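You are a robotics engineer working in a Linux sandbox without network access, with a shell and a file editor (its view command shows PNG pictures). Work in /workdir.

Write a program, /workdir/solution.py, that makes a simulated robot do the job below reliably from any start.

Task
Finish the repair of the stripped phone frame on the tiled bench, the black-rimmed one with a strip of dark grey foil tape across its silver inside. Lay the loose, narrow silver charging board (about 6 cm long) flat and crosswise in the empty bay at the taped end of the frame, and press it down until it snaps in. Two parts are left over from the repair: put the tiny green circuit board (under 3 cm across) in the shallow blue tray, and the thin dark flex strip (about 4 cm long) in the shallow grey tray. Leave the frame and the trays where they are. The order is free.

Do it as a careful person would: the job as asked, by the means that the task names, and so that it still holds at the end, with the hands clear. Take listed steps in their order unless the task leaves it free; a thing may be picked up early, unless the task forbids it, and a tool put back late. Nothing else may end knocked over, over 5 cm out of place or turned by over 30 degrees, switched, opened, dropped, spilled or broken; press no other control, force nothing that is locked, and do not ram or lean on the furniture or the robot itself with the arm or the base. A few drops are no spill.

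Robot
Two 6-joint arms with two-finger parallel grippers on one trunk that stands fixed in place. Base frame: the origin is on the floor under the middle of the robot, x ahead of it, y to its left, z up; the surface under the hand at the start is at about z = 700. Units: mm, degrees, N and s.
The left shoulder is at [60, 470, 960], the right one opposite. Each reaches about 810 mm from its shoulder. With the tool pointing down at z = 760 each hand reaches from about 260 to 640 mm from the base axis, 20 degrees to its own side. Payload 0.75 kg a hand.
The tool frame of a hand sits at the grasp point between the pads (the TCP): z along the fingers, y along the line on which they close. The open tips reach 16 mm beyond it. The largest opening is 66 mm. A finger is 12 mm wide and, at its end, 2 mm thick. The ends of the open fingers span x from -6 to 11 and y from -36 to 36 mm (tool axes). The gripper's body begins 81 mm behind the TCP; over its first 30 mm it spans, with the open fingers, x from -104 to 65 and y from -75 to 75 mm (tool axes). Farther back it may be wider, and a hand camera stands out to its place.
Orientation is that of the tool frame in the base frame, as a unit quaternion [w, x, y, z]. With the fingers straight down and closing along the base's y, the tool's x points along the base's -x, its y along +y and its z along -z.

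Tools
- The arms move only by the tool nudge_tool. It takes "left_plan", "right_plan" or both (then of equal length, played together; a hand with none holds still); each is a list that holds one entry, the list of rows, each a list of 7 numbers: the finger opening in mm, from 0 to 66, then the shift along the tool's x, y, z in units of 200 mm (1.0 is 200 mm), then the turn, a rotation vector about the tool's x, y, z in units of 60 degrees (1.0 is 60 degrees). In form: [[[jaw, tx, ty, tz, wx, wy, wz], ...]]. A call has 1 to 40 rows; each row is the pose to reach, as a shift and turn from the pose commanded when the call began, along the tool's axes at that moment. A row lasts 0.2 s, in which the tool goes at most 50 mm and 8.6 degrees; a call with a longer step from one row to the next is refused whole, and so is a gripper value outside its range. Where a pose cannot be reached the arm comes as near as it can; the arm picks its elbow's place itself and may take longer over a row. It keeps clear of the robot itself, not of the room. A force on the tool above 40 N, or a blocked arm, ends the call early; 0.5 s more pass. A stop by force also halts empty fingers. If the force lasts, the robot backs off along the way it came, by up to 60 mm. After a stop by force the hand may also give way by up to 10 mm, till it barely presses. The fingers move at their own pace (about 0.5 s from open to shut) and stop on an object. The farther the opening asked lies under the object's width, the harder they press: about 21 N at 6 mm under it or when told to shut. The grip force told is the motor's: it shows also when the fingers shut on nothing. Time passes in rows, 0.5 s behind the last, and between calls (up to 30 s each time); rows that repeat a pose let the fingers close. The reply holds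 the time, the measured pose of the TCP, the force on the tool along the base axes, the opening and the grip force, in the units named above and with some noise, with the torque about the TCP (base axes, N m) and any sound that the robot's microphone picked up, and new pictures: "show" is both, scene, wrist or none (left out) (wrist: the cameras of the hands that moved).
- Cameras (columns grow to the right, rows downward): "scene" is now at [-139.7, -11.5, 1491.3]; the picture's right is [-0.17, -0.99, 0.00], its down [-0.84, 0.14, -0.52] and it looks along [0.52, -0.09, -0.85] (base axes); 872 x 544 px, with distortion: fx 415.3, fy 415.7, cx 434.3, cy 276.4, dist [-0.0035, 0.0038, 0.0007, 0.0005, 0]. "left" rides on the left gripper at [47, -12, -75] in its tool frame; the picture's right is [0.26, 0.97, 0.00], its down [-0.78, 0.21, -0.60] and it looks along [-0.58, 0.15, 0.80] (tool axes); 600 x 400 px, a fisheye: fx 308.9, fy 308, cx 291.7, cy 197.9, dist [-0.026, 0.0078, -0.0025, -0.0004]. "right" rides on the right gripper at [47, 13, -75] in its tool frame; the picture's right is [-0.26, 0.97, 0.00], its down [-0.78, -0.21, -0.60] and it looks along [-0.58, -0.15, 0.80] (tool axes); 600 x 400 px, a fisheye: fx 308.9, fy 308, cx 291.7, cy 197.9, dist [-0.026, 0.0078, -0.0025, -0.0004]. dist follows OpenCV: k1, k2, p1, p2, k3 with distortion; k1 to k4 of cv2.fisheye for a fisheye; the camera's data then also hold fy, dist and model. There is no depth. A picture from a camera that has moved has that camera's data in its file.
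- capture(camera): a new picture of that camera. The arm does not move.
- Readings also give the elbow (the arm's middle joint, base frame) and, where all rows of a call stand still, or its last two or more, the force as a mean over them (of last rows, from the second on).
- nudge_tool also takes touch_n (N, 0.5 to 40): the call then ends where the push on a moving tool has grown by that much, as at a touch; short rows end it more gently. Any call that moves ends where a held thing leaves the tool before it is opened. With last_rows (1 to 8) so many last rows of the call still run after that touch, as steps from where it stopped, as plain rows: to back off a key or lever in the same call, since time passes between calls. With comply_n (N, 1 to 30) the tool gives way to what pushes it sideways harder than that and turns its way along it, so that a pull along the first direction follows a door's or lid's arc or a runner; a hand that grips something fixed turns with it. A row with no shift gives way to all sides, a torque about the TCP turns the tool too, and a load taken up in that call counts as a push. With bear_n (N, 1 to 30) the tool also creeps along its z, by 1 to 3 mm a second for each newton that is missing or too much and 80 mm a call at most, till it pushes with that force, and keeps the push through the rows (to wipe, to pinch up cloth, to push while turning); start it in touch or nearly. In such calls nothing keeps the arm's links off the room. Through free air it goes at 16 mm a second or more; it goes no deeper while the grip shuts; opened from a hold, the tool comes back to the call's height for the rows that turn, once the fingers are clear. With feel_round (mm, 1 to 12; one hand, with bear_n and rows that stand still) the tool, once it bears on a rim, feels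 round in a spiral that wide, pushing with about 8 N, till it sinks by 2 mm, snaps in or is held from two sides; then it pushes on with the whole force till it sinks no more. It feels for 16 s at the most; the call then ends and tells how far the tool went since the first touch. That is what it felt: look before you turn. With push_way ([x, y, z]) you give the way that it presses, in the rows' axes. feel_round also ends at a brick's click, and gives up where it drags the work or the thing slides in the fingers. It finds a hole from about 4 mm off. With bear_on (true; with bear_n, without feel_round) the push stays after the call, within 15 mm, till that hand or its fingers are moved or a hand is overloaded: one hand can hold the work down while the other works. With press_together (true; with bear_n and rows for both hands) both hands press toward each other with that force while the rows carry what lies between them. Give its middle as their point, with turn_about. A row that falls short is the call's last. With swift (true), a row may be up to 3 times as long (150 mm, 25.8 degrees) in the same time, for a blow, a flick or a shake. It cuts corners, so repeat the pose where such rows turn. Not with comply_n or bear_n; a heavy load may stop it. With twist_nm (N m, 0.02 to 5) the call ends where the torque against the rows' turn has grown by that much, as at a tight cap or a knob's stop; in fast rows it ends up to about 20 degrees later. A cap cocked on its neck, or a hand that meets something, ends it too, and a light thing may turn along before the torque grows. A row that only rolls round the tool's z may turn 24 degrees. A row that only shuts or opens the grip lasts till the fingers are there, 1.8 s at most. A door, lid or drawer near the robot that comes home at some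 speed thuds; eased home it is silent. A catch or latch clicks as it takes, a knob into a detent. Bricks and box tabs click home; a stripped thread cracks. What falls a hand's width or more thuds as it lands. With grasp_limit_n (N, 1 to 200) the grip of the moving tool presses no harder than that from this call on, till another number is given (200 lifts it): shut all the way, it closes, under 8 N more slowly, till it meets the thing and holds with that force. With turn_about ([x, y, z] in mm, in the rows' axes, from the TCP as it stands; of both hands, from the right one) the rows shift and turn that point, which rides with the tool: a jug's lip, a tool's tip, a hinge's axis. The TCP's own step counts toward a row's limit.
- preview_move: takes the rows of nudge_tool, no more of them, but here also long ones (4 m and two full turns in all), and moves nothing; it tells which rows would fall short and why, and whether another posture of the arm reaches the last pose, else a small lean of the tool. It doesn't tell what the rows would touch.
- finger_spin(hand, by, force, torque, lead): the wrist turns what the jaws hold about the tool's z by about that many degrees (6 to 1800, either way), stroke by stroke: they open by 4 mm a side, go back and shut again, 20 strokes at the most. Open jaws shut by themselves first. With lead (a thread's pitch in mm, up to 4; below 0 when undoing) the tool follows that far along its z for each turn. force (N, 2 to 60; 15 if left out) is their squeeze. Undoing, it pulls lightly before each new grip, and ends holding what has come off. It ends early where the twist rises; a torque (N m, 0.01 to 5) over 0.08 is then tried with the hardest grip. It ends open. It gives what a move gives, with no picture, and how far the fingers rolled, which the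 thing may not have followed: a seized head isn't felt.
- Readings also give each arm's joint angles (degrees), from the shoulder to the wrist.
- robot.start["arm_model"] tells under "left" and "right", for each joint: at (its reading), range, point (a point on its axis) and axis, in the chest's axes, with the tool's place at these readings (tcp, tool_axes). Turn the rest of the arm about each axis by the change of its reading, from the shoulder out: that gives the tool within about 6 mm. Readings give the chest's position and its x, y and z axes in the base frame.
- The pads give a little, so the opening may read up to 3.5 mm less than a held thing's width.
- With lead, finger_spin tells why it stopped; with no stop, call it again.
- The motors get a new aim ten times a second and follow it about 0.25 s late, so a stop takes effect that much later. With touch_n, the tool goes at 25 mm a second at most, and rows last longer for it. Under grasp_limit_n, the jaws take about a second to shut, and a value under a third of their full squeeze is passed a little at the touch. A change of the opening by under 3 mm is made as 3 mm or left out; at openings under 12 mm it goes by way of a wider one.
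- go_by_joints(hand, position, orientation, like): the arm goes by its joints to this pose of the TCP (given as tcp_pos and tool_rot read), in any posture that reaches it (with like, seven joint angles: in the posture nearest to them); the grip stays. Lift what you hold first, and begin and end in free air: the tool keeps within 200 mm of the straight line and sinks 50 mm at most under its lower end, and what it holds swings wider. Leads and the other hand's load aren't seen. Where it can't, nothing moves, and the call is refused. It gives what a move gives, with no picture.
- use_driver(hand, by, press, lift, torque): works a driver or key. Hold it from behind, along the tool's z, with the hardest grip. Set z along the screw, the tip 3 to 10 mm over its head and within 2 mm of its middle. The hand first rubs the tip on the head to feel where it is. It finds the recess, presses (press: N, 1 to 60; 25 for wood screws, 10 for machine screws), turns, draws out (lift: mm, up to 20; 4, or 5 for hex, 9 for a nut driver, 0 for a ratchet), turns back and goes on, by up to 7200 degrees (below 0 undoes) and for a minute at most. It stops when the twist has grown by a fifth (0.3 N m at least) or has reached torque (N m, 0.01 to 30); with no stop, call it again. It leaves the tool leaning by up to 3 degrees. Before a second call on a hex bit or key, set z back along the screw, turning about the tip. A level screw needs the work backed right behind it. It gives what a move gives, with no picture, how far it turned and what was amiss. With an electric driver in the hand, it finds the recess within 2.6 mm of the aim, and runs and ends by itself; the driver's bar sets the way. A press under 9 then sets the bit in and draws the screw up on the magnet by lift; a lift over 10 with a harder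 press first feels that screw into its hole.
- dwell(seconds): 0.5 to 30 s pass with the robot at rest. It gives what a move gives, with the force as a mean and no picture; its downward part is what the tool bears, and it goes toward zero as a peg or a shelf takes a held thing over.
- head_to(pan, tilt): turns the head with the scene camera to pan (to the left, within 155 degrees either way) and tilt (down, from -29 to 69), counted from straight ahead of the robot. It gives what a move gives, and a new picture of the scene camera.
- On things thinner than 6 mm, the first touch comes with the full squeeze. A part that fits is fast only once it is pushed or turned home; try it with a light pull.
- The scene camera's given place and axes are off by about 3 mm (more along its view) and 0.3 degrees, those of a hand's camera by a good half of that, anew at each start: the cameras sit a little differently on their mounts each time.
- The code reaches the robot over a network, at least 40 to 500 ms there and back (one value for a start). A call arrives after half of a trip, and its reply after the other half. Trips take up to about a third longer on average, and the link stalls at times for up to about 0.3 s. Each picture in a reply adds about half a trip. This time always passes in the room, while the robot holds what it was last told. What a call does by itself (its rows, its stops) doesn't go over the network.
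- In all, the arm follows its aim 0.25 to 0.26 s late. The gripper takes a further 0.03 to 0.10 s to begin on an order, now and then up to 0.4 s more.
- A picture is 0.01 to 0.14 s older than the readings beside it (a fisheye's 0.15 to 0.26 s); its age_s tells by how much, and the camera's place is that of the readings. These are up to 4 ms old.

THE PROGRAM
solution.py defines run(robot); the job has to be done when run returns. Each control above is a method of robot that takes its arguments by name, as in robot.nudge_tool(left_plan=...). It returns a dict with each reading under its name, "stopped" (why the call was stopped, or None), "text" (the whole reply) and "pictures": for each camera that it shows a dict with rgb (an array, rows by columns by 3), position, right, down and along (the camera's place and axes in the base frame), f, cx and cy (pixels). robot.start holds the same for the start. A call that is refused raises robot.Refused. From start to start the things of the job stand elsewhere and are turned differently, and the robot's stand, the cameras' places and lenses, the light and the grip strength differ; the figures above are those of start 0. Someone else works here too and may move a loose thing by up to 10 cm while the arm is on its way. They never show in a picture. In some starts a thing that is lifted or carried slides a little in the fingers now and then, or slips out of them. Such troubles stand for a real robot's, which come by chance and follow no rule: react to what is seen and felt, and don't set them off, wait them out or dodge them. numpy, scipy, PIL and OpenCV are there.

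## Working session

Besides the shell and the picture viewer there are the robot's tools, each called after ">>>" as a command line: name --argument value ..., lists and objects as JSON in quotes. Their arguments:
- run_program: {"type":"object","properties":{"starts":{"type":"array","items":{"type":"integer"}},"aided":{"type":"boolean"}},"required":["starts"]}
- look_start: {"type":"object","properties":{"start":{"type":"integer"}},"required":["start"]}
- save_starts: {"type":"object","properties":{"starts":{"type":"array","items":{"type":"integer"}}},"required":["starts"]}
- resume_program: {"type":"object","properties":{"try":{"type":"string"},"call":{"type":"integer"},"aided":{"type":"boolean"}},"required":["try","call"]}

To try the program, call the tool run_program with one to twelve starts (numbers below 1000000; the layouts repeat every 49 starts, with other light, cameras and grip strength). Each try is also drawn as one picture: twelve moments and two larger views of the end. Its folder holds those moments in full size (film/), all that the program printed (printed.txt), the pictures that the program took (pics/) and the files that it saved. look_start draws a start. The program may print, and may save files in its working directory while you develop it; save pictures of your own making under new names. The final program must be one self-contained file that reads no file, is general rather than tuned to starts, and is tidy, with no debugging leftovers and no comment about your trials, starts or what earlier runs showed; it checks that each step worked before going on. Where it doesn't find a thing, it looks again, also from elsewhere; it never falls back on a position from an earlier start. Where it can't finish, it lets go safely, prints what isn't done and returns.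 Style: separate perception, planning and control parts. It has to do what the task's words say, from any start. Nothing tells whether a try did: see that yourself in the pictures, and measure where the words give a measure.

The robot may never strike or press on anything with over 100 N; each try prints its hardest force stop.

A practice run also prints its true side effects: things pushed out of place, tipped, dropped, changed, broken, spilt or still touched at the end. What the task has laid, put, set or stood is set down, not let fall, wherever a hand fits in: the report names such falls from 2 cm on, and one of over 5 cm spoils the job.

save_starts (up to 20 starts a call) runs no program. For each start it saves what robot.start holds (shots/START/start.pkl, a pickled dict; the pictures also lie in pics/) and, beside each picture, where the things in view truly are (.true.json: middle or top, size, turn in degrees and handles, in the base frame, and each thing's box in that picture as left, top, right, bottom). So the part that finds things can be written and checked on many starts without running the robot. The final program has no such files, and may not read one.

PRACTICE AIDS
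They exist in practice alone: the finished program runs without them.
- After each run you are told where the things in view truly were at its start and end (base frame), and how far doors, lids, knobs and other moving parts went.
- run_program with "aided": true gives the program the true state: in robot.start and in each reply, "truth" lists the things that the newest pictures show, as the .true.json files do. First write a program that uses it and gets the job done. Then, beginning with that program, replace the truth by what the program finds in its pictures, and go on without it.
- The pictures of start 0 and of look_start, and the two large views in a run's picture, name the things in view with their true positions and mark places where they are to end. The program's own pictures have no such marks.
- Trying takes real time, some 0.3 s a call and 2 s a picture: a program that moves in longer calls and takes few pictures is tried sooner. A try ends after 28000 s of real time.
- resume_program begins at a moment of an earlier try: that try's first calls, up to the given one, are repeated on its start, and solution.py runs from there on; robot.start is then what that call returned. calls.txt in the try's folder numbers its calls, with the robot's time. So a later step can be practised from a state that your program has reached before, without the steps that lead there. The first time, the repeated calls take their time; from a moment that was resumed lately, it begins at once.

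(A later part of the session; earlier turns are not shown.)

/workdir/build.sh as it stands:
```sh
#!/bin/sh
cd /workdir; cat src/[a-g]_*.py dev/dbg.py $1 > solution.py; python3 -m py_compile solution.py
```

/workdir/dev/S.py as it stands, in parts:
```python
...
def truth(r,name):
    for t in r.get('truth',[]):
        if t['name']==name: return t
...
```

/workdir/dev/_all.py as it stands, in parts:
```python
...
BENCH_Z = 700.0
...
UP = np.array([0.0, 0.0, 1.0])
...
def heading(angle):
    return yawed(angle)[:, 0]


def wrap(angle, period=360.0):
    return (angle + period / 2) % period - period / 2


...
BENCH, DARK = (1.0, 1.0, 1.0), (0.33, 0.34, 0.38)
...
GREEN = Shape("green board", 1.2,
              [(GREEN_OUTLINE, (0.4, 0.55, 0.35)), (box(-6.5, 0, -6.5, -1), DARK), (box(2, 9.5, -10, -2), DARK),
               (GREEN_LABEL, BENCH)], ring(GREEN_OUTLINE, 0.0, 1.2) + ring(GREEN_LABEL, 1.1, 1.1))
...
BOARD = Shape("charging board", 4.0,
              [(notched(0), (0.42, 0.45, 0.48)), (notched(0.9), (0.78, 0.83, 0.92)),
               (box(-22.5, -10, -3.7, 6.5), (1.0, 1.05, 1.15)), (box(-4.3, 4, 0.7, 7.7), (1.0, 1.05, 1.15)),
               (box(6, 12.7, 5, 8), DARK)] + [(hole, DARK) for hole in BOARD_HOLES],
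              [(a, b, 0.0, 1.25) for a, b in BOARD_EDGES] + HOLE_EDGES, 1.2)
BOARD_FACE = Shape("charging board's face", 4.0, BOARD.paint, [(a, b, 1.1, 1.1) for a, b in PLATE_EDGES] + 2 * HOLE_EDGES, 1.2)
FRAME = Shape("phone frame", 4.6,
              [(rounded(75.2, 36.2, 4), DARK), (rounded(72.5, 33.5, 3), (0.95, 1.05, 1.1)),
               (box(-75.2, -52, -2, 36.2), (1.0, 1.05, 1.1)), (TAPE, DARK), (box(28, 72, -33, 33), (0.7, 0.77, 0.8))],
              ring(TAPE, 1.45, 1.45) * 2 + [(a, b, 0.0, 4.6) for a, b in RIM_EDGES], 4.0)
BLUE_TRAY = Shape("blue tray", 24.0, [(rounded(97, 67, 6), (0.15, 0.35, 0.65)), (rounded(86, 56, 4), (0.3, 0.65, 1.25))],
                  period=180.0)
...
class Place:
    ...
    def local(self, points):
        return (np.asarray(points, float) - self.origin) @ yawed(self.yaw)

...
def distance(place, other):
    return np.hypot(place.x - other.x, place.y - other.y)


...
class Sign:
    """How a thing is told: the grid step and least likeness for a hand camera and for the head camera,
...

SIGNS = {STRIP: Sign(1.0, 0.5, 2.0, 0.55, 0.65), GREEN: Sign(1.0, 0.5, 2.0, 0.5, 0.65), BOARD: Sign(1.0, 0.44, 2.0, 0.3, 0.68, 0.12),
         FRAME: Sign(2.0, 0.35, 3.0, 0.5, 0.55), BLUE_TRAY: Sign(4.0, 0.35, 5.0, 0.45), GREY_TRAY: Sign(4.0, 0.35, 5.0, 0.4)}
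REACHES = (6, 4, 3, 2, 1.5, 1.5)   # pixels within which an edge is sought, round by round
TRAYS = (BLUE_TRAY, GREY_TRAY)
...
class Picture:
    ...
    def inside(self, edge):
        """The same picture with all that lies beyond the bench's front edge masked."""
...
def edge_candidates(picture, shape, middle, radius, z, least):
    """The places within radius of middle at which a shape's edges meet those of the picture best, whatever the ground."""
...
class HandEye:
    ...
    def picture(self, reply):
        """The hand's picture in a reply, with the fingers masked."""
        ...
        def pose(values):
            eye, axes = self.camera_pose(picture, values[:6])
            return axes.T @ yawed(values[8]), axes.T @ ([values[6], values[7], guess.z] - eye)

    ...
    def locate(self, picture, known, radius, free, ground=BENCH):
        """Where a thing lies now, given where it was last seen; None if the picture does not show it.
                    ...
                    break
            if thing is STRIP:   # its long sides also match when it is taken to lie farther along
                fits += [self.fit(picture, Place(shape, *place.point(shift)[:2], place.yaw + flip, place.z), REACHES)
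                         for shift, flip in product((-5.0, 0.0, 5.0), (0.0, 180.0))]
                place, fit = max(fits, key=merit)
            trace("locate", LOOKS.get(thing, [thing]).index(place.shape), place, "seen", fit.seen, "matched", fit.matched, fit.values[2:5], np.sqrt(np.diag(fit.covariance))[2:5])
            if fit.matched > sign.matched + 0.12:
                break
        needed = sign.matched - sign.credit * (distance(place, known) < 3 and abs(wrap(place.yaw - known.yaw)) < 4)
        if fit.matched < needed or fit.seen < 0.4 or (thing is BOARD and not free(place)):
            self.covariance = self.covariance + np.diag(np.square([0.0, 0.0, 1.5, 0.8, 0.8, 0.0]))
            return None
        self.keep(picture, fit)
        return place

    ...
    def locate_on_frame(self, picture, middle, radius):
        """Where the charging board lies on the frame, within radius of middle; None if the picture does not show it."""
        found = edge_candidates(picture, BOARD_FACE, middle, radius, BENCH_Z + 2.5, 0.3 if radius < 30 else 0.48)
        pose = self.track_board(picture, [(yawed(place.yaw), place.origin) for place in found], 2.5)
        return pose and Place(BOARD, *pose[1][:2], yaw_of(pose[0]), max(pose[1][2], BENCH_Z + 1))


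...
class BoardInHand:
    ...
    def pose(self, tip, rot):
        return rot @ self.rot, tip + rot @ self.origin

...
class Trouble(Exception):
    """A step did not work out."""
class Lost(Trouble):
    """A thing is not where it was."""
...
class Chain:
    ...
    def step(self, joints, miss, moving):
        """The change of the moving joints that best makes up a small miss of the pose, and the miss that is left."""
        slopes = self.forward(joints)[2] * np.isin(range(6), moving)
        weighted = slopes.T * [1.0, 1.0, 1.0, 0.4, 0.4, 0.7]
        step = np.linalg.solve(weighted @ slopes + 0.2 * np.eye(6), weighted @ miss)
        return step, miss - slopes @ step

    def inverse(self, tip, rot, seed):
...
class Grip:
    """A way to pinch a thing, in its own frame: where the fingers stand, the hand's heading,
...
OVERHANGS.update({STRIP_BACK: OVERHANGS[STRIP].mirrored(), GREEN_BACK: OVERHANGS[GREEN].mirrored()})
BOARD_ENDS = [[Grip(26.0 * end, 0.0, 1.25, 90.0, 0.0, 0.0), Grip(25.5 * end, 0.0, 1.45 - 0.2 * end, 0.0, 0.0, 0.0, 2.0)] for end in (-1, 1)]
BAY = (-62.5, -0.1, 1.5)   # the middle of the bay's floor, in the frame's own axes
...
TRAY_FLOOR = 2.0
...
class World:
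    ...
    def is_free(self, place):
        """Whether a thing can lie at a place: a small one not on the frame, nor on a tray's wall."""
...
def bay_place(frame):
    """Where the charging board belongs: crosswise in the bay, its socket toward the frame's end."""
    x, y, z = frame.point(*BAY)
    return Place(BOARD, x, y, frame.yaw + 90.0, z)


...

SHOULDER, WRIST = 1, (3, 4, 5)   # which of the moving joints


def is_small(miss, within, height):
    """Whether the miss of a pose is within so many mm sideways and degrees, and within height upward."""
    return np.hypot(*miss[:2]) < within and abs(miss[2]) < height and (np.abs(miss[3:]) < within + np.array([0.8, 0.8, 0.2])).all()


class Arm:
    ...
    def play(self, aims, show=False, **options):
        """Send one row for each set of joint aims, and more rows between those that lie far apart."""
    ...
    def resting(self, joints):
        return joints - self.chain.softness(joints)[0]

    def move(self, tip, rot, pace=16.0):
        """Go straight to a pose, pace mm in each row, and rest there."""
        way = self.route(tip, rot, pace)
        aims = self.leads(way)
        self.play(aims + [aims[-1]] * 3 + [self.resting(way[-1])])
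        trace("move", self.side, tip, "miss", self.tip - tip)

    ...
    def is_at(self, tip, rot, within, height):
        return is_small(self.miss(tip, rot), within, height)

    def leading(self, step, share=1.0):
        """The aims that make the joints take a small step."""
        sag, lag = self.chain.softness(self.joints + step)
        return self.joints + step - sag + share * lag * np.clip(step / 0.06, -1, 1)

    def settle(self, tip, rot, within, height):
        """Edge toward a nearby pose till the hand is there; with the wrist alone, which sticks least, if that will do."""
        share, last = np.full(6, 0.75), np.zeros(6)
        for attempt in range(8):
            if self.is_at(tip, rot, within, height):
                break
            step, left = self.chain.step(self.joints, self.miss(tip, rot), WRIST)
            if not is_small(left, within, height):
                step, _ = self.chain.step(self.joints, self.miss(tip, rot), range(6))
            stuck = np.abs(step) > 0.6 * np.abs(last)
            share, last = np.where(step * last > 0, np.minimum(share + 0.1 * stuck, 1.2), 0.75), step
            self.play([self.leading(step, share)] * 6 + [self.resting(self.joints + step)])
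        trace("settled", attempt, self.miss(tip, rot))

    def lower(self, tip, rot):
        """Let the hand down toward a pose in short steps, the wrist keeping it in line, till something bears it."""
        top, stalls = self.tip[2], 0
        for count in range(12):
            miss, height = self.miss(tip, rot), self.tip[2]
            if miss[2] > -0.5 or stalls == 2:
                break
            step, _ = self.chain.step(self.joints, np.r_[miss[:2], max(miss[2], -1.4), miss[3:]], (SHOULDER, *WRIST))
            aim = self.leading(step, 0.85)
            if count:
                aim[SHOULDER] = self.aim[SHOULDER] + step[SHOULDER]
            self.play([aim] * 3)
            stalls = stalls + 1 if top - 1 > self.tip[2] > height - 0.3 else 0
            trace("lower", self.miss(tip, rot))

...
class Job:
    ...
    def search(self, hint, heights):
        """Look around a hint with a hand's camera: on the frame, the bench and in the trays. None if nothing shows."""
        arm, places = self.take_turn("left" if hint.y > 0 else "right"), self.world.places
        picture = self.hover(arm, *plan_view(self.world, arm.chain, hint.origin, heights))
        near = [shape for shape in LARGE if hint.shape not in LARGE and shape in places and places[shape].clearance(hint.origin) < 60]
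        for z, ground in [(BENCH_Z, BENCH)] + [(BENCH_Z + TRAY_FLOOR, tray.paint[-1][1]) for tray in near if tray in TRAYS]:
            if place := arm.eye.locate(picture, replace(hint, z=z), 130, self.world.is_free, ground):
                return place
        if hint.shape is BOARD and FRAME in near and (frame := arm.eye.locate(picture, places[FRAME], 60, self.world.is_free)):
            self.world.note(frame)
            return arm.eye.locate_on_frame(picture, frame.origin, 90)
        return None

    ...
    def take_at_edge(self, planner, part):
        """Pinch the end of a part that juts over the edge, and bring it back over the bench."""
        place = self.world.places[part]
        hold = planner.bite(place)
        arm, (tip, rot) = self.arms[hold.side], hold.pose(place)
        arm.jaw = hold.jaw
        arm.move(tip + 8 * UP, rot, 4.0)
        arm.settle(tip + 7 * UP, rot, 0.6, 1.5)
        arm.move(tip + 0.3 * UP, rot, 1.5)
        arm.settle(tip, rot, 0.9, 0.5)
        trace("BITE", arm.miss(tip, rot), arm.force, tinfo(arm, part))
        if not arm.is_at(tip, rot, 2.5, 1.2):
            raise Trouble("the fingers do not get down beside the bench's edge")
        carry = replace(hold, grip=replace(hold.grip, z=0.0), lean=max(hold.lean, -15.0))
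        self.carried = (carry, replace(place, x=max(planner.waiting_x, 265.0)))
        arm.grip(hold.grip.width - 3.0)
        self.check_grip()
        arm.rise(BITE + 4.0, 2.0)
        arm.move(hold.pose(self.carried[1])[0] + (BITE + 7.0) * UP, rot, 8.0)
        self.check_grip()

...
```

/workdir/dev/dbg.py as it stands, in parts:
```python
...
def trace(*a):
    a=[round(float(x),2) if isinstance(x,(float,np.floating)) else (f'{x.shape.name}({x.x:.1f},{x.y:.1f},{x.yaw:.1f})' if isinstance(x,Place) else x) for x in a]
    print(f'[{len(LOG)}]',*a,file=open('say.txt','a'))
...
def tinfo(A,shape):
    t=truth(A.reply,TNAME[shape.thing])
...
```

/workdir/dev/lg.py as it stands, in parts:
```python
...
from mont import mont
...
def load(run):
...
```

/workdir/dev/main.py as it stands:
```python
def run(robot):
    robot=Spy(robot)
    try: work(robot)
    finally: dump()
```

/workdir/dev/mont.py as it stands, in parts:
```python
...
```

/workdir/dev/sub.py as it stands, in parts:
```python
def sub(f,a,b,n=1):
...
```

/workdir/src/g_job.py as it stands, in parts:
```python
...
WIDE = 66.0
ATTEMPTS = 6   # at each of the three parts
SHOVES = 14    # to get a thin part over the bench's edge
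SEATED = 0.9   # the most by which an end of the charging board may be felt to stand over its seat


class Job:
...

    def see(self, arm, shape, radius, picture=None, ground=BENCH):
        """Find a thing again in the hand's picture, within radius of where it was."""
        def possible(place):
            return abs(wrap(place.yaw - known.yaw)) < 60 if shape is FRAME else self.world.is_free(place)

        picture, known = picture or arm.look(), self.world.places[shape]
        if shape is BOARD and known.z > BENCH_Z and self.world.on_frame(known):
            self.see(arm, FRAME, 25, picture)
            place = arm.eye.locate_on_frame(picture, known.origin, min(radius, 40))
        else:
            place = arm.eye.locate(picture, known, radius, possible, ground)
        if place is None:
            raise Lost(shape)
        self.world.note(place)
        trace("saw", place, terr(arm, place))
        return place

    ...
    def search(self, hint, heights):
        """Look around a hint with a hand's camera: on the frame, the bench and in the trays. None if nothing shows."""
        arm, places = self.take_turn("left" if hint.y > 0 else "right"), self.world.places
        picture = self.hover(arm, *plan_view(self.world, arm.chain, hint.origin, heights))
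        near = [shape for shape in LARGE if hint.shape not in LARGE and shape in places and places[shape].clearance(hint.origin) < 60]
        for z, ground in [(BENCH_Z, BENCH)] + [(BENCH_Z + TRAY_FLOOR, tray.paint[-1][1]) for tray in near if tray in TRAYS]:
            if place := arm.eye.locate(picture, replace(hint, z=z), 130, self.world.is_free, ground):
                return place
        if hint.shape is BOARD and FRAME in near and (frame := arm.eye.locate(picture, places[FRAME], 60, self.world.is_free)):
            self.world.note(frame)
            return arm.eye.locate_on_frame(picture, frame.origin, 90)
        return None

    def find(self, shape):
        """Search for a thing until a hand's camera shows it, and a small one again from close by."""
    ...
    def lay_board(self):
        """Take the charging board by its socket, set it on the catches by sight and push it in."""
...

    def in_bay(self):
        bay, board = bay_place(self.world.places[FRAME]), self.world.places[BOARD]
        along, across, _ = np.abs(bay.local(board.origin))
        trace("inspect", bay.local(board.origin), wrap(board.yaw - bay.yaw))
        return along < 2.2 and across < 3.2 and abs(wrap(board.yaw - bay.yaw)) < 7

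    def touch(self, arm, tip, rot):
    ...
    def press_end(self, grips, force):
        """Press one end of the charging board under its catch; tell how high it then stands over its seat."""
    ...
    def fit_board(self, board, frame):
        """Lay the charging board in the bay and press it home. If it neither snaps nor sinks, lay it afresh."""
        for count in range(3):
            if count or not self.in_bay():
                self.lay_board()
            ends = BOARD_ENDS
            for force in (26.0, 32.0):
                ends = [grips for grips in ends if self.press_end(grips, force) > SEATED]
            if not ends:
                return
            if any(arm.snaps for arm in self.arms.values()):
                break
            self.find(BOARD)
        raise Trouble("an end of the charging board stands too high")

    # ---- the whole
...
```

```bash
cd /workdir/dev; cat sub.py; python3 - <<'E'
from sub import *
sub(F,'''        """Edge toward a nearby pose till the hand is there; with the wrist alone, which sticks least, if that will do."""
        share, last = np.full(6, 0.75), np.zeros(6)
        for attempt in range(8):
            if self.is_at(tip, rot, within, height):
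                break
            step, left = self.chain.step(self.joints, self.miss(tip, rot), WRIST)
            if not is_small(left, within, height):
                step, _ = self.chain.step(self.joints, self.miss(tip, rot), range(6))
            stuck = np.abs(step) > 0.6 * np.abs(last)
            share, last = np.where(step * last > 0, np.minimum(share + 0.1 * stuck, 1.2), 0.75), step
            self.play([self.leading(step, share)] * 6 + [self.resting(self.joints + step)])
''','''        """Edge toward a nearby pose till the hand is there, making up for what each step falls short."""
        share, last, extra = np.full(6, 0.75), np.zeros(6), np.zeros(6)
        for attempt in range(8):
            if self.is_at(tip, rot, within, height):
                break
            step = self.chain.step(self.joints, self.miss(tip, rot), range(6))
            stuck, goal = np.abs(step) > 0.6 * np.abs(last), self.joints + step
            share, last = np.where(step * last > 0, np.minimum(share + 0.1 * stuck, 1.2), 0.75), step
            self.play([self.leading(step, share) + extra] * 6 + [self.resting(goal) + extra / 2])
            extra = (0.6 * extra + 0.5 * (goal - self.joints)) * np.isin(range(6), (BASE, *WRIST))
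''')
sub(F,'''SHOULDER, WRIST = 1, (3, 4, 5)   # which of the moving joints


def is_small(miss, within, height):
    """Whether the miss of a pose is within so many mm sideways and degrees, and within height upward."""
    return np.hypot(*miss[:2]) < within and abs(miss[2]) < height and (np.abs(miss[3:]) < within + np.array([0.8, 0.8, 0.2])).all()
''','''BASE, SHOULDER, WRIST = 0, 1, (3, 4, 5)   # which of the moving joints
''')
sub(F,'''        return is_small(self.miss(tip, rot), within, height)
''','''        """Whether the hand misses a pose by less than so many mm sideways and degrees, and less than height upward."""
        miss = np.abs(self.miss(tip, rot))
        return np.hypot(*miss[:2]) < within and miss[2] < height and (miss[3:] < within + np.array([0.8, 0.8, 0.2])).all()
''')
sub(F,"step, _ = self.chain.step(self.joints, np.r_","step = self.chain.step(self.joints, np.r_")
sub(D,'''makes up a small miss of the pose, and the miss that is left."""''','''makes up a small miss of the pose."""''')
sub(D,'''        step = np.linalg.solve(weighted @ slopes + 0.2 * np.eye(6), weighted @ miss)
        return step, miss - slopes @ step
''','''        return np.linalg.solve(weighted @ slopes + 0.2 * np.eye(6), weighted @ miss)
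''')
# perception
sub(C,"STRIP: Sign(1.0, 0.5, 2.0, 0.55, 0.65), GREEN: Sign(1.0, 0.5, 2.0, 0.5, 0.65), BOARD: Sign(1.0, 0.44, 2.0, 0.3, 0.68, 0.12),\n         FRAME: Sign(2.0, 0.35, 3.0, 0.5, 0.55), BLUE_TRAY",
      "STRIP: Sign(1.0, 0.5, 2.0, 0.55, 0.65, 0.08), GREEN: Sign(1.0, 0.5, 2.0, 0.5, 0.65, 0.12),\n         BOARD: Sign(1.0, 0.44, 2.0, 0.3, 0.68, 0.12), FRAME: Sign(2.0, 0.35, 3.0, 0.5, 0.55),\n         BLUE_TRAY")
sub(C,"(distance(place, known) < 3 and abs(wrap(place.yaw - known.yaw)) < 4)","(distance(place, known) < 5 and abs(wrap(place.yaw - known.yaw)) < 5)")
sub(C,"fit.seen < 0.4 or","fit.seen < (0.3 if thing is FRAME else 0.4) or")
sub(C,'''        found = edge_candidates(picture, BOARD_FACE, middle, radius, BENCH_Z + 2.5, 0.3 if radius < 30 else 0.48)
''','''        least = 0.3 if radius < 30 else np.interp(picture.eye[2] - BENCH_Z, (140.0, 180.0), (0.48, 0.38))
        found = edge_candidates(picture, BOARD_FACE, middle, radius, BENCH_Z + 2.5, least)
''')
sub(E,'''BOARD_ENDS = [[Grip(26.0 * end, 0.0, 1.25, 90.0, 0.0, 0.0), Grip(25.5 * end, 0.0, 1.45 - 0.2 * end, 0.0, 0.0, 0.0, 2.0)] for end in (-1, 1)]''',
'''BOARD_ENDS = [[Grip(24.5 * end, 0.0, 1.25, 90.0, 0.0, 2.0, flip_cost=6.0), Grip(22.5 * end, 0.0, 1.25, 0.0, 0.0, 2.7, 2.0)]
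              for end in (-1, 1)]''')
sub(G,'''        arm.move(tip + 8 * UP, rot, 4.0)
        arm.settle(tip + 7 * UP, rot, 0.6, 1.5)
        arm.move(tip + 0.3 * UP, rot, 1.5)
        arm.settle(tip, rot, 0.9, 0.5)
        trace("BITE", arm.miss(tip, rot), arm.force, tinfo(arm, part))
        if not arm.is_at(tip, rot, 2.5, 1.2):
            raise Trouble("the fingers do not get down beside the bench's edge")
''','''        for spot in (tip - out * heading(0.0) for out in (0.0, 1.5, 3.0)):
            arm.move(spot + 8 * UP, rot, 4.0)
            arm.settle(spot + 7 * UP, rot, 0.7, 1.5)
            arm.move(spot + 0.3 * UP, rot, 1.5)
            arm.settle(spot, rot, 0.9, 0.5)
            trace("BITE", arm.miss(spot, rot), arm.force, tinfo(arm, part))
            if arm.is_at(spot, rot, 2.5, 1.2):
                break
        else:
            raise Trouble("the fingers do not get down beside the bench's edge")
''')
sub(G,'''        for z, ground in [(BENCH_Z, BENCH)] + [(BENCH_Z + TRAY_FLOOR, tray.paint[-1][1]) for tray in near if tray in TRAYS]:
            if place := arm.eye.locate(picture, replace(hint, z=z), 130, self.world.is_free, ground):
                return place
''','''        looks = [(picture, BENCH_Z, BENCH)] + [(picture, BENCH_Z + TRAY_FLOOR, tray.paint[-1][1]) for tray in near if tray in TRAYS]
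        if self.world.edge is not None and hint.x < self.world.edge + 100:
            looks.append((picture.inside(self.world.edge), BENCH_Z, BENCH))
        for look, z, ground in looks:
            if place := arm.eye.locate(look, replace(hint, z=z), 130, self.world.is_free, ground):
                return place
''')
E
grep -n "snaps" ../src/*.py
```

```text
def sub(f,a,b,n=1):
    s=open(f).read(); assert s.count(a)>=1,(f,a)
    if n==1: assert s.count(a)==1,(f,a,s.count(a))
    open(f,'w').write(s.replace(a,b))
A,B,C,D,E,F,G=['/workdir/src/'+n+'.py' for n in ('a_head','b_shapes','c_percept','d_kin','e_plan','f_control','g_job')]
../src/f_control.py:18:        self.jaw, self.snaps = 66.0, 0
../src/f_control.py:30:        self.snaps += any(sound in str(reply.get("heard")) for sound in ("snap", "click"))
../src/f_control.py:169:        """Push straight down on what the fingertips touch, ever harder till it snaps or limit is read, and ease off."""
../src/f_control.py:170:        joints, snaps, force = self.joints, self.snaps, 3.0
../src/f_control.py:171:        while self.snaps == snaps and self.force[2] < limit - 2 and force < limit + 8:
../src/g_job.py:419:        """Lay the charging board in the bay and press it home. If it neither snaps nor sinks, lay it afresh."""
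../src/g_job.py:428:            if any(arm.snaps for arm in self.arms.values()):
```

```bash
cd /workdir/dev; python3 - <<'E'
from S import *
import collections
for d in sorted(glob.glob('/workdir/runs/0[2-3]*')):
    try: L=pickle.load(open(d+'/log.pkl','rb'))
    except Exception: continue
    out=[]
    for i,(n,kw,r) in enumerate(L):
        if r.get('heard'):
            t=None
            for j in range(i,min(i+8,len(L))):
                t2=truth(L[j][2],'charging board')
                if t2: t=t2
            out.append(f"{i}:{r['heard']}:{t and (t['foot_top_z'],t['tilt'])}")
    if out: print(d[-12:],*out)
E
```

```text
s/023_start6 174:thud, thud:([700.0, 704.0], 0)
s/030_start3 44:snap:([702.0, 706.0], 0)
s/030_start4 74:snap:([702.0, 706.0], 0)
s/032_start3 38:snap:([702.0, 706.0], 0)
s/035_start4 84:snap:([702.0, 706.0], 0)
/037_start10 71:snap:([702.0, 706.0], 0)
/037_start11 123:snap:([702.0, 706.0], 0)
/037_start13 77:snap:([702.0, 706.0], 0)
s/037_start5 76:snap:([702.0, 706.0], 0)
s/037_start7 75:snap:([702.0, 706.0], 0)
s/037_start8 64:snap:([702.0, 706.0], 0)
/038_start12 122:snap:([702.0, 706.0], 0)
/038_start15 60:snap:([702.0, 706.0], 0)
/038_start16 123:snap:([702.0, 706.0], 0)
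/038_start17 101:snap:([702.0, 706.0], 0)
/038_start18 58:snap:([702.0, 706.0], 0)
s/038_start2 51:snap:([702.0, 706.0], 0)
/038_start49 71:snap:([702.0, 706.0], 0)
s/038_start9 40:snap:([702.0, 706.0], 0)
```

```bash
cd /workdir/dev; python3 - <<'E'
from sub import *
sub(F,'''self.jaw, self.snaps = 66.0, 0''','''self.jaw, self.snaps = 66.0, 0''')
sub(F,'''self.snaps += any(sound in str(reply.get("heard")) for sound in ("snap", "click"))''','''self.snaps += "snap" in str(reply.get("heard"))''')
sub(G,'''        for count in range(3):
            if count or not self.in_bay():
                self.lay_board()
            ends = BOARD_ENDS
            for force in (26.0, 32.0):
                ends = [grips for grips in ends if self.press_end(grips, force) > SEATED]
            if not ends:
                return
            if any(arm.snaps for arm in self.arms.values()):
                break
            self.find(BOARD)
        raise Trouble("an end of the charging board stands too high")
''','''        for count in range(3):
            if not self.snapped() and (count or not self.in_bay()):
                self.lay_board()
            if self.snapped() and self.in_bay(FLAT):
                return
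            high = BOARD_ENDS
            for force in (26.0, 32.0):
                high = [end for end in high if self.press_end(end, force) > SEATED and not self.snapped()]
            self.find(board)
            if self.in_bay() and (self.snapped() or not high):
                return
        raise Trouble(f"the {board.name} does not snap into the {frame.name}")
''')
sub(G,'''    def in_bay(self):
        bay, board = bay_place(self.world.places[FRAME]), self.world.places[BOARD]
        along, across, _ = np.abs(bay.local(board.origin))
        trace("inspect", bay.local(board.origin), wrap(board.yaw - bay.yaw))
        return along < 2.2 and across < 3.2 and abs(wrap(board.yaw - bay.yaw)) < 7
''','''    def in_bay(self, rise=np.inf):
        """Whether the charging board was last seen in the bay, no higher than rise over its seat."""
        bay, board = bay_place(self.world.places[FRAME]), self.world.places[BOARD]
        along, across, height = bay.local(board.origin)
        trace("inspect", bay.local(board.origin), wrap(board.yaw - bay.yaw))
        return abs(along) < 2.2 and abs(across) < 3.2 and height < rise and abs(wrap(board.yaw - bay.yaw)) < 7

    def snapped(self):
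        return any(arm.snaps for arm in self.arms.values())
''')
sub(G,'''SEATED = 0.9   # the most by which an end of the charging board may be felt to stand over its seat
''','''SEATED = 0.9   # the most by which an end of the charging board may be felt to stand over its seat
FLAT = 1.2     # the most by which its middle may be seen to
''')
sub(G,"ATTEMPTS = 6 ","ATTEMPTS = 8 ")
sub(G,'''        looks = [(picture, BENCH_Z, BENCH)] + [(picture, BENCH_Z + TRAY_FLOOR, tray.paint[-1][1]) for tray in near if tray in TRAYS]
        if self.world.edge is not None and hint.x < self.world.edge + 100:
            looks.append((picture.inside(self.world.edge), BENCH_Z, BENCH))
        for look, z, ground in looks:
            if place := arm.eye.locate(look, replace(hint, z=z), 130, self.world.is_free, ground):
                return place
''','''        for z, ground in [(BENCH_Z, BENCH)] + [(BENCH_Z + TRAY_FLOOR, tray.paint[-1][1]) for tray in near if tray in TRAYS]:
            if place := self.locate(arm, picture, replace(hint, z=z), 130, ground):
                return place
''')
sub(G,'''(frame := arm.eye.locate(picture, places[FRAME], 60, self.world.is_free))''','''(frame := self.locate(arm, picture, places[FRAME], 60))''')
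sub(G,'''    def see(self, arm, shape, radius, picture=None, ground=BENCH):
        """Find a thing again in the hand's picture, within radius of where it was."""
        def possible(place):
            return abs(wrap(place.yaw - known.yaw)) < 60 if shape is FRAME else self.world.is_free(place)

        picture, known''','''    def locate(self, arm, picture, known, radius, ground=BENCH):
        """Where a hand's picture shows a thing near a known place, or None. It may jut over the bench's edge."""
        def possible(place):
            turned = abs(wrap(place.yaw - known.yaw)) > 60
            return self.world.is_free(place) and not (known is self.world.places.get(FRAME) and turned)

        place = arm.eye.locate(picture, known, radius, possible, ground)
        if place is None and self.world.edge is not None and known.x < self.world.edge + 25:
            place = arm.eye.locate(picture.inside(self.world.edge), known, radius, possible, ground)
        return place

    def see(self, arm, shape, radius, picture=None, ground=BENCH):
        """Find a thing again in the hand's picture, within radius of where it was."""
        picture, known''')
sub(G,'''            place = arm.eye.locate(picture, known, radius, possible, ground)
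        if place is None:
            raise Lost(shape)''','''            place = self.locate(arm, picture, known, radius, ground)
        if place is None:
            raise Lost(shape)''')
E
cd ..; ./build.sh dev/main.py; sed -n '/def locate(self, arm/,/def find_edge/p' src/g_job.py
```

```text
    def locate(self, arm, picture, known, radius, ground=BENCH):
        """Where a hand's picture shows a thing near a known place, or None. It may jut over the bench's edge."""
        def possible(place):
            turned = abs(wrap(place.yaw - known.yaw)) > 60
            return self.world.is_free(place) and not (known is self.world.places.get(FRAME) and turned)

        place = arm.eye.locate(picture, known, radius, possible, ground)
        if place is None and self.world.edge is not None and known.x < self.world.edge + 25:
            place = arm.eye.locate(picture.inside(self.world.edge), known, radius, possible, ground)
        return place

    def see(self, arm, shape, radius, picture=None, ground=BENCH):
        """Find a thing again in the hand's picture, within radius of where it was."""
        picture, known = picture or arm.look(), self.world.places[shape]
        if shape is BOARD and known.z > BENCH_Z and self.world.on_frame(known):
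            self.see(arm, FRAME, 25, picture)
            place = arm.eye.locate_on_frame(picture, known.origin, min(radius, 40))
        else:
            place = self.locate(arm, picture, known, radius, ground)
        if place is None:
            raise Lost(shape)
        self.world.note(place)
        trace("saw", place, terr(arm, place))
        return place

    def hints(self, shape):
        """Where to look for a lost thing: where it was, where the head camera suggests, then everywhere."""
        if shape in self.world.places:
            yield self.world.places[shape]
        for pan in (0.0, 20.0):
            yield from self.overview(pan)[shape][:2]
        for y, x in product((-320, -160, 0, 160, 320), (300, 480)):
            yield Place(shape, x, y, 0.0)

    def search(self, hint, heights):
        """Look around a hint with a hand's camera: on the frame, the bench and in the trays. None if nothing shows."""
        arm, places = self.take_turn("left" if hint.y > 0 else "right"), self.world.places
        picture = self.hover(arm, *plan_view(self.world, arm.chain, hint.origin, heights))
        near = [shape for shape in LARGE if hint.shape not in LARGE and shape in places and places[shape].clearance(hint.origin) < 60]
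        for z, ground in [(BENCH_Z, BENCH)] + [(BENCH_Z + TRAY_FLOOR, tray.paint[-1][1]) for tray in near if tray in TRAYS]:
            if place := self.locate(arm, picture, replace(hint, z=z), 130, ground):
                return place
        if hint.shape is BOARD and FRAME in near and (frame := self.locate(arm, picture, places[FRAME], 60)):
            self.world.note(frame)
            return arm.eye.locate_on_frame(picture, frame.origin, 90)
        return None

    def find(self, shape):
        """Search for a thing until a hand's camera shows it, and a small one again from close by."""
        for hint in self.hints(shape):
            place = self.search(hint, (90, 170))
            if place and shape not in LARGE:
                place = self.search(place, (45, 90, 170))
            if place:
                self.world.note(place)
                trace("found", place, [terr(arm, place) for arm in self.arms.values()])
                return
        raise Trouble(f"the {shape.name} is nowhere to be seen")

    def find_edge(self, side):
```

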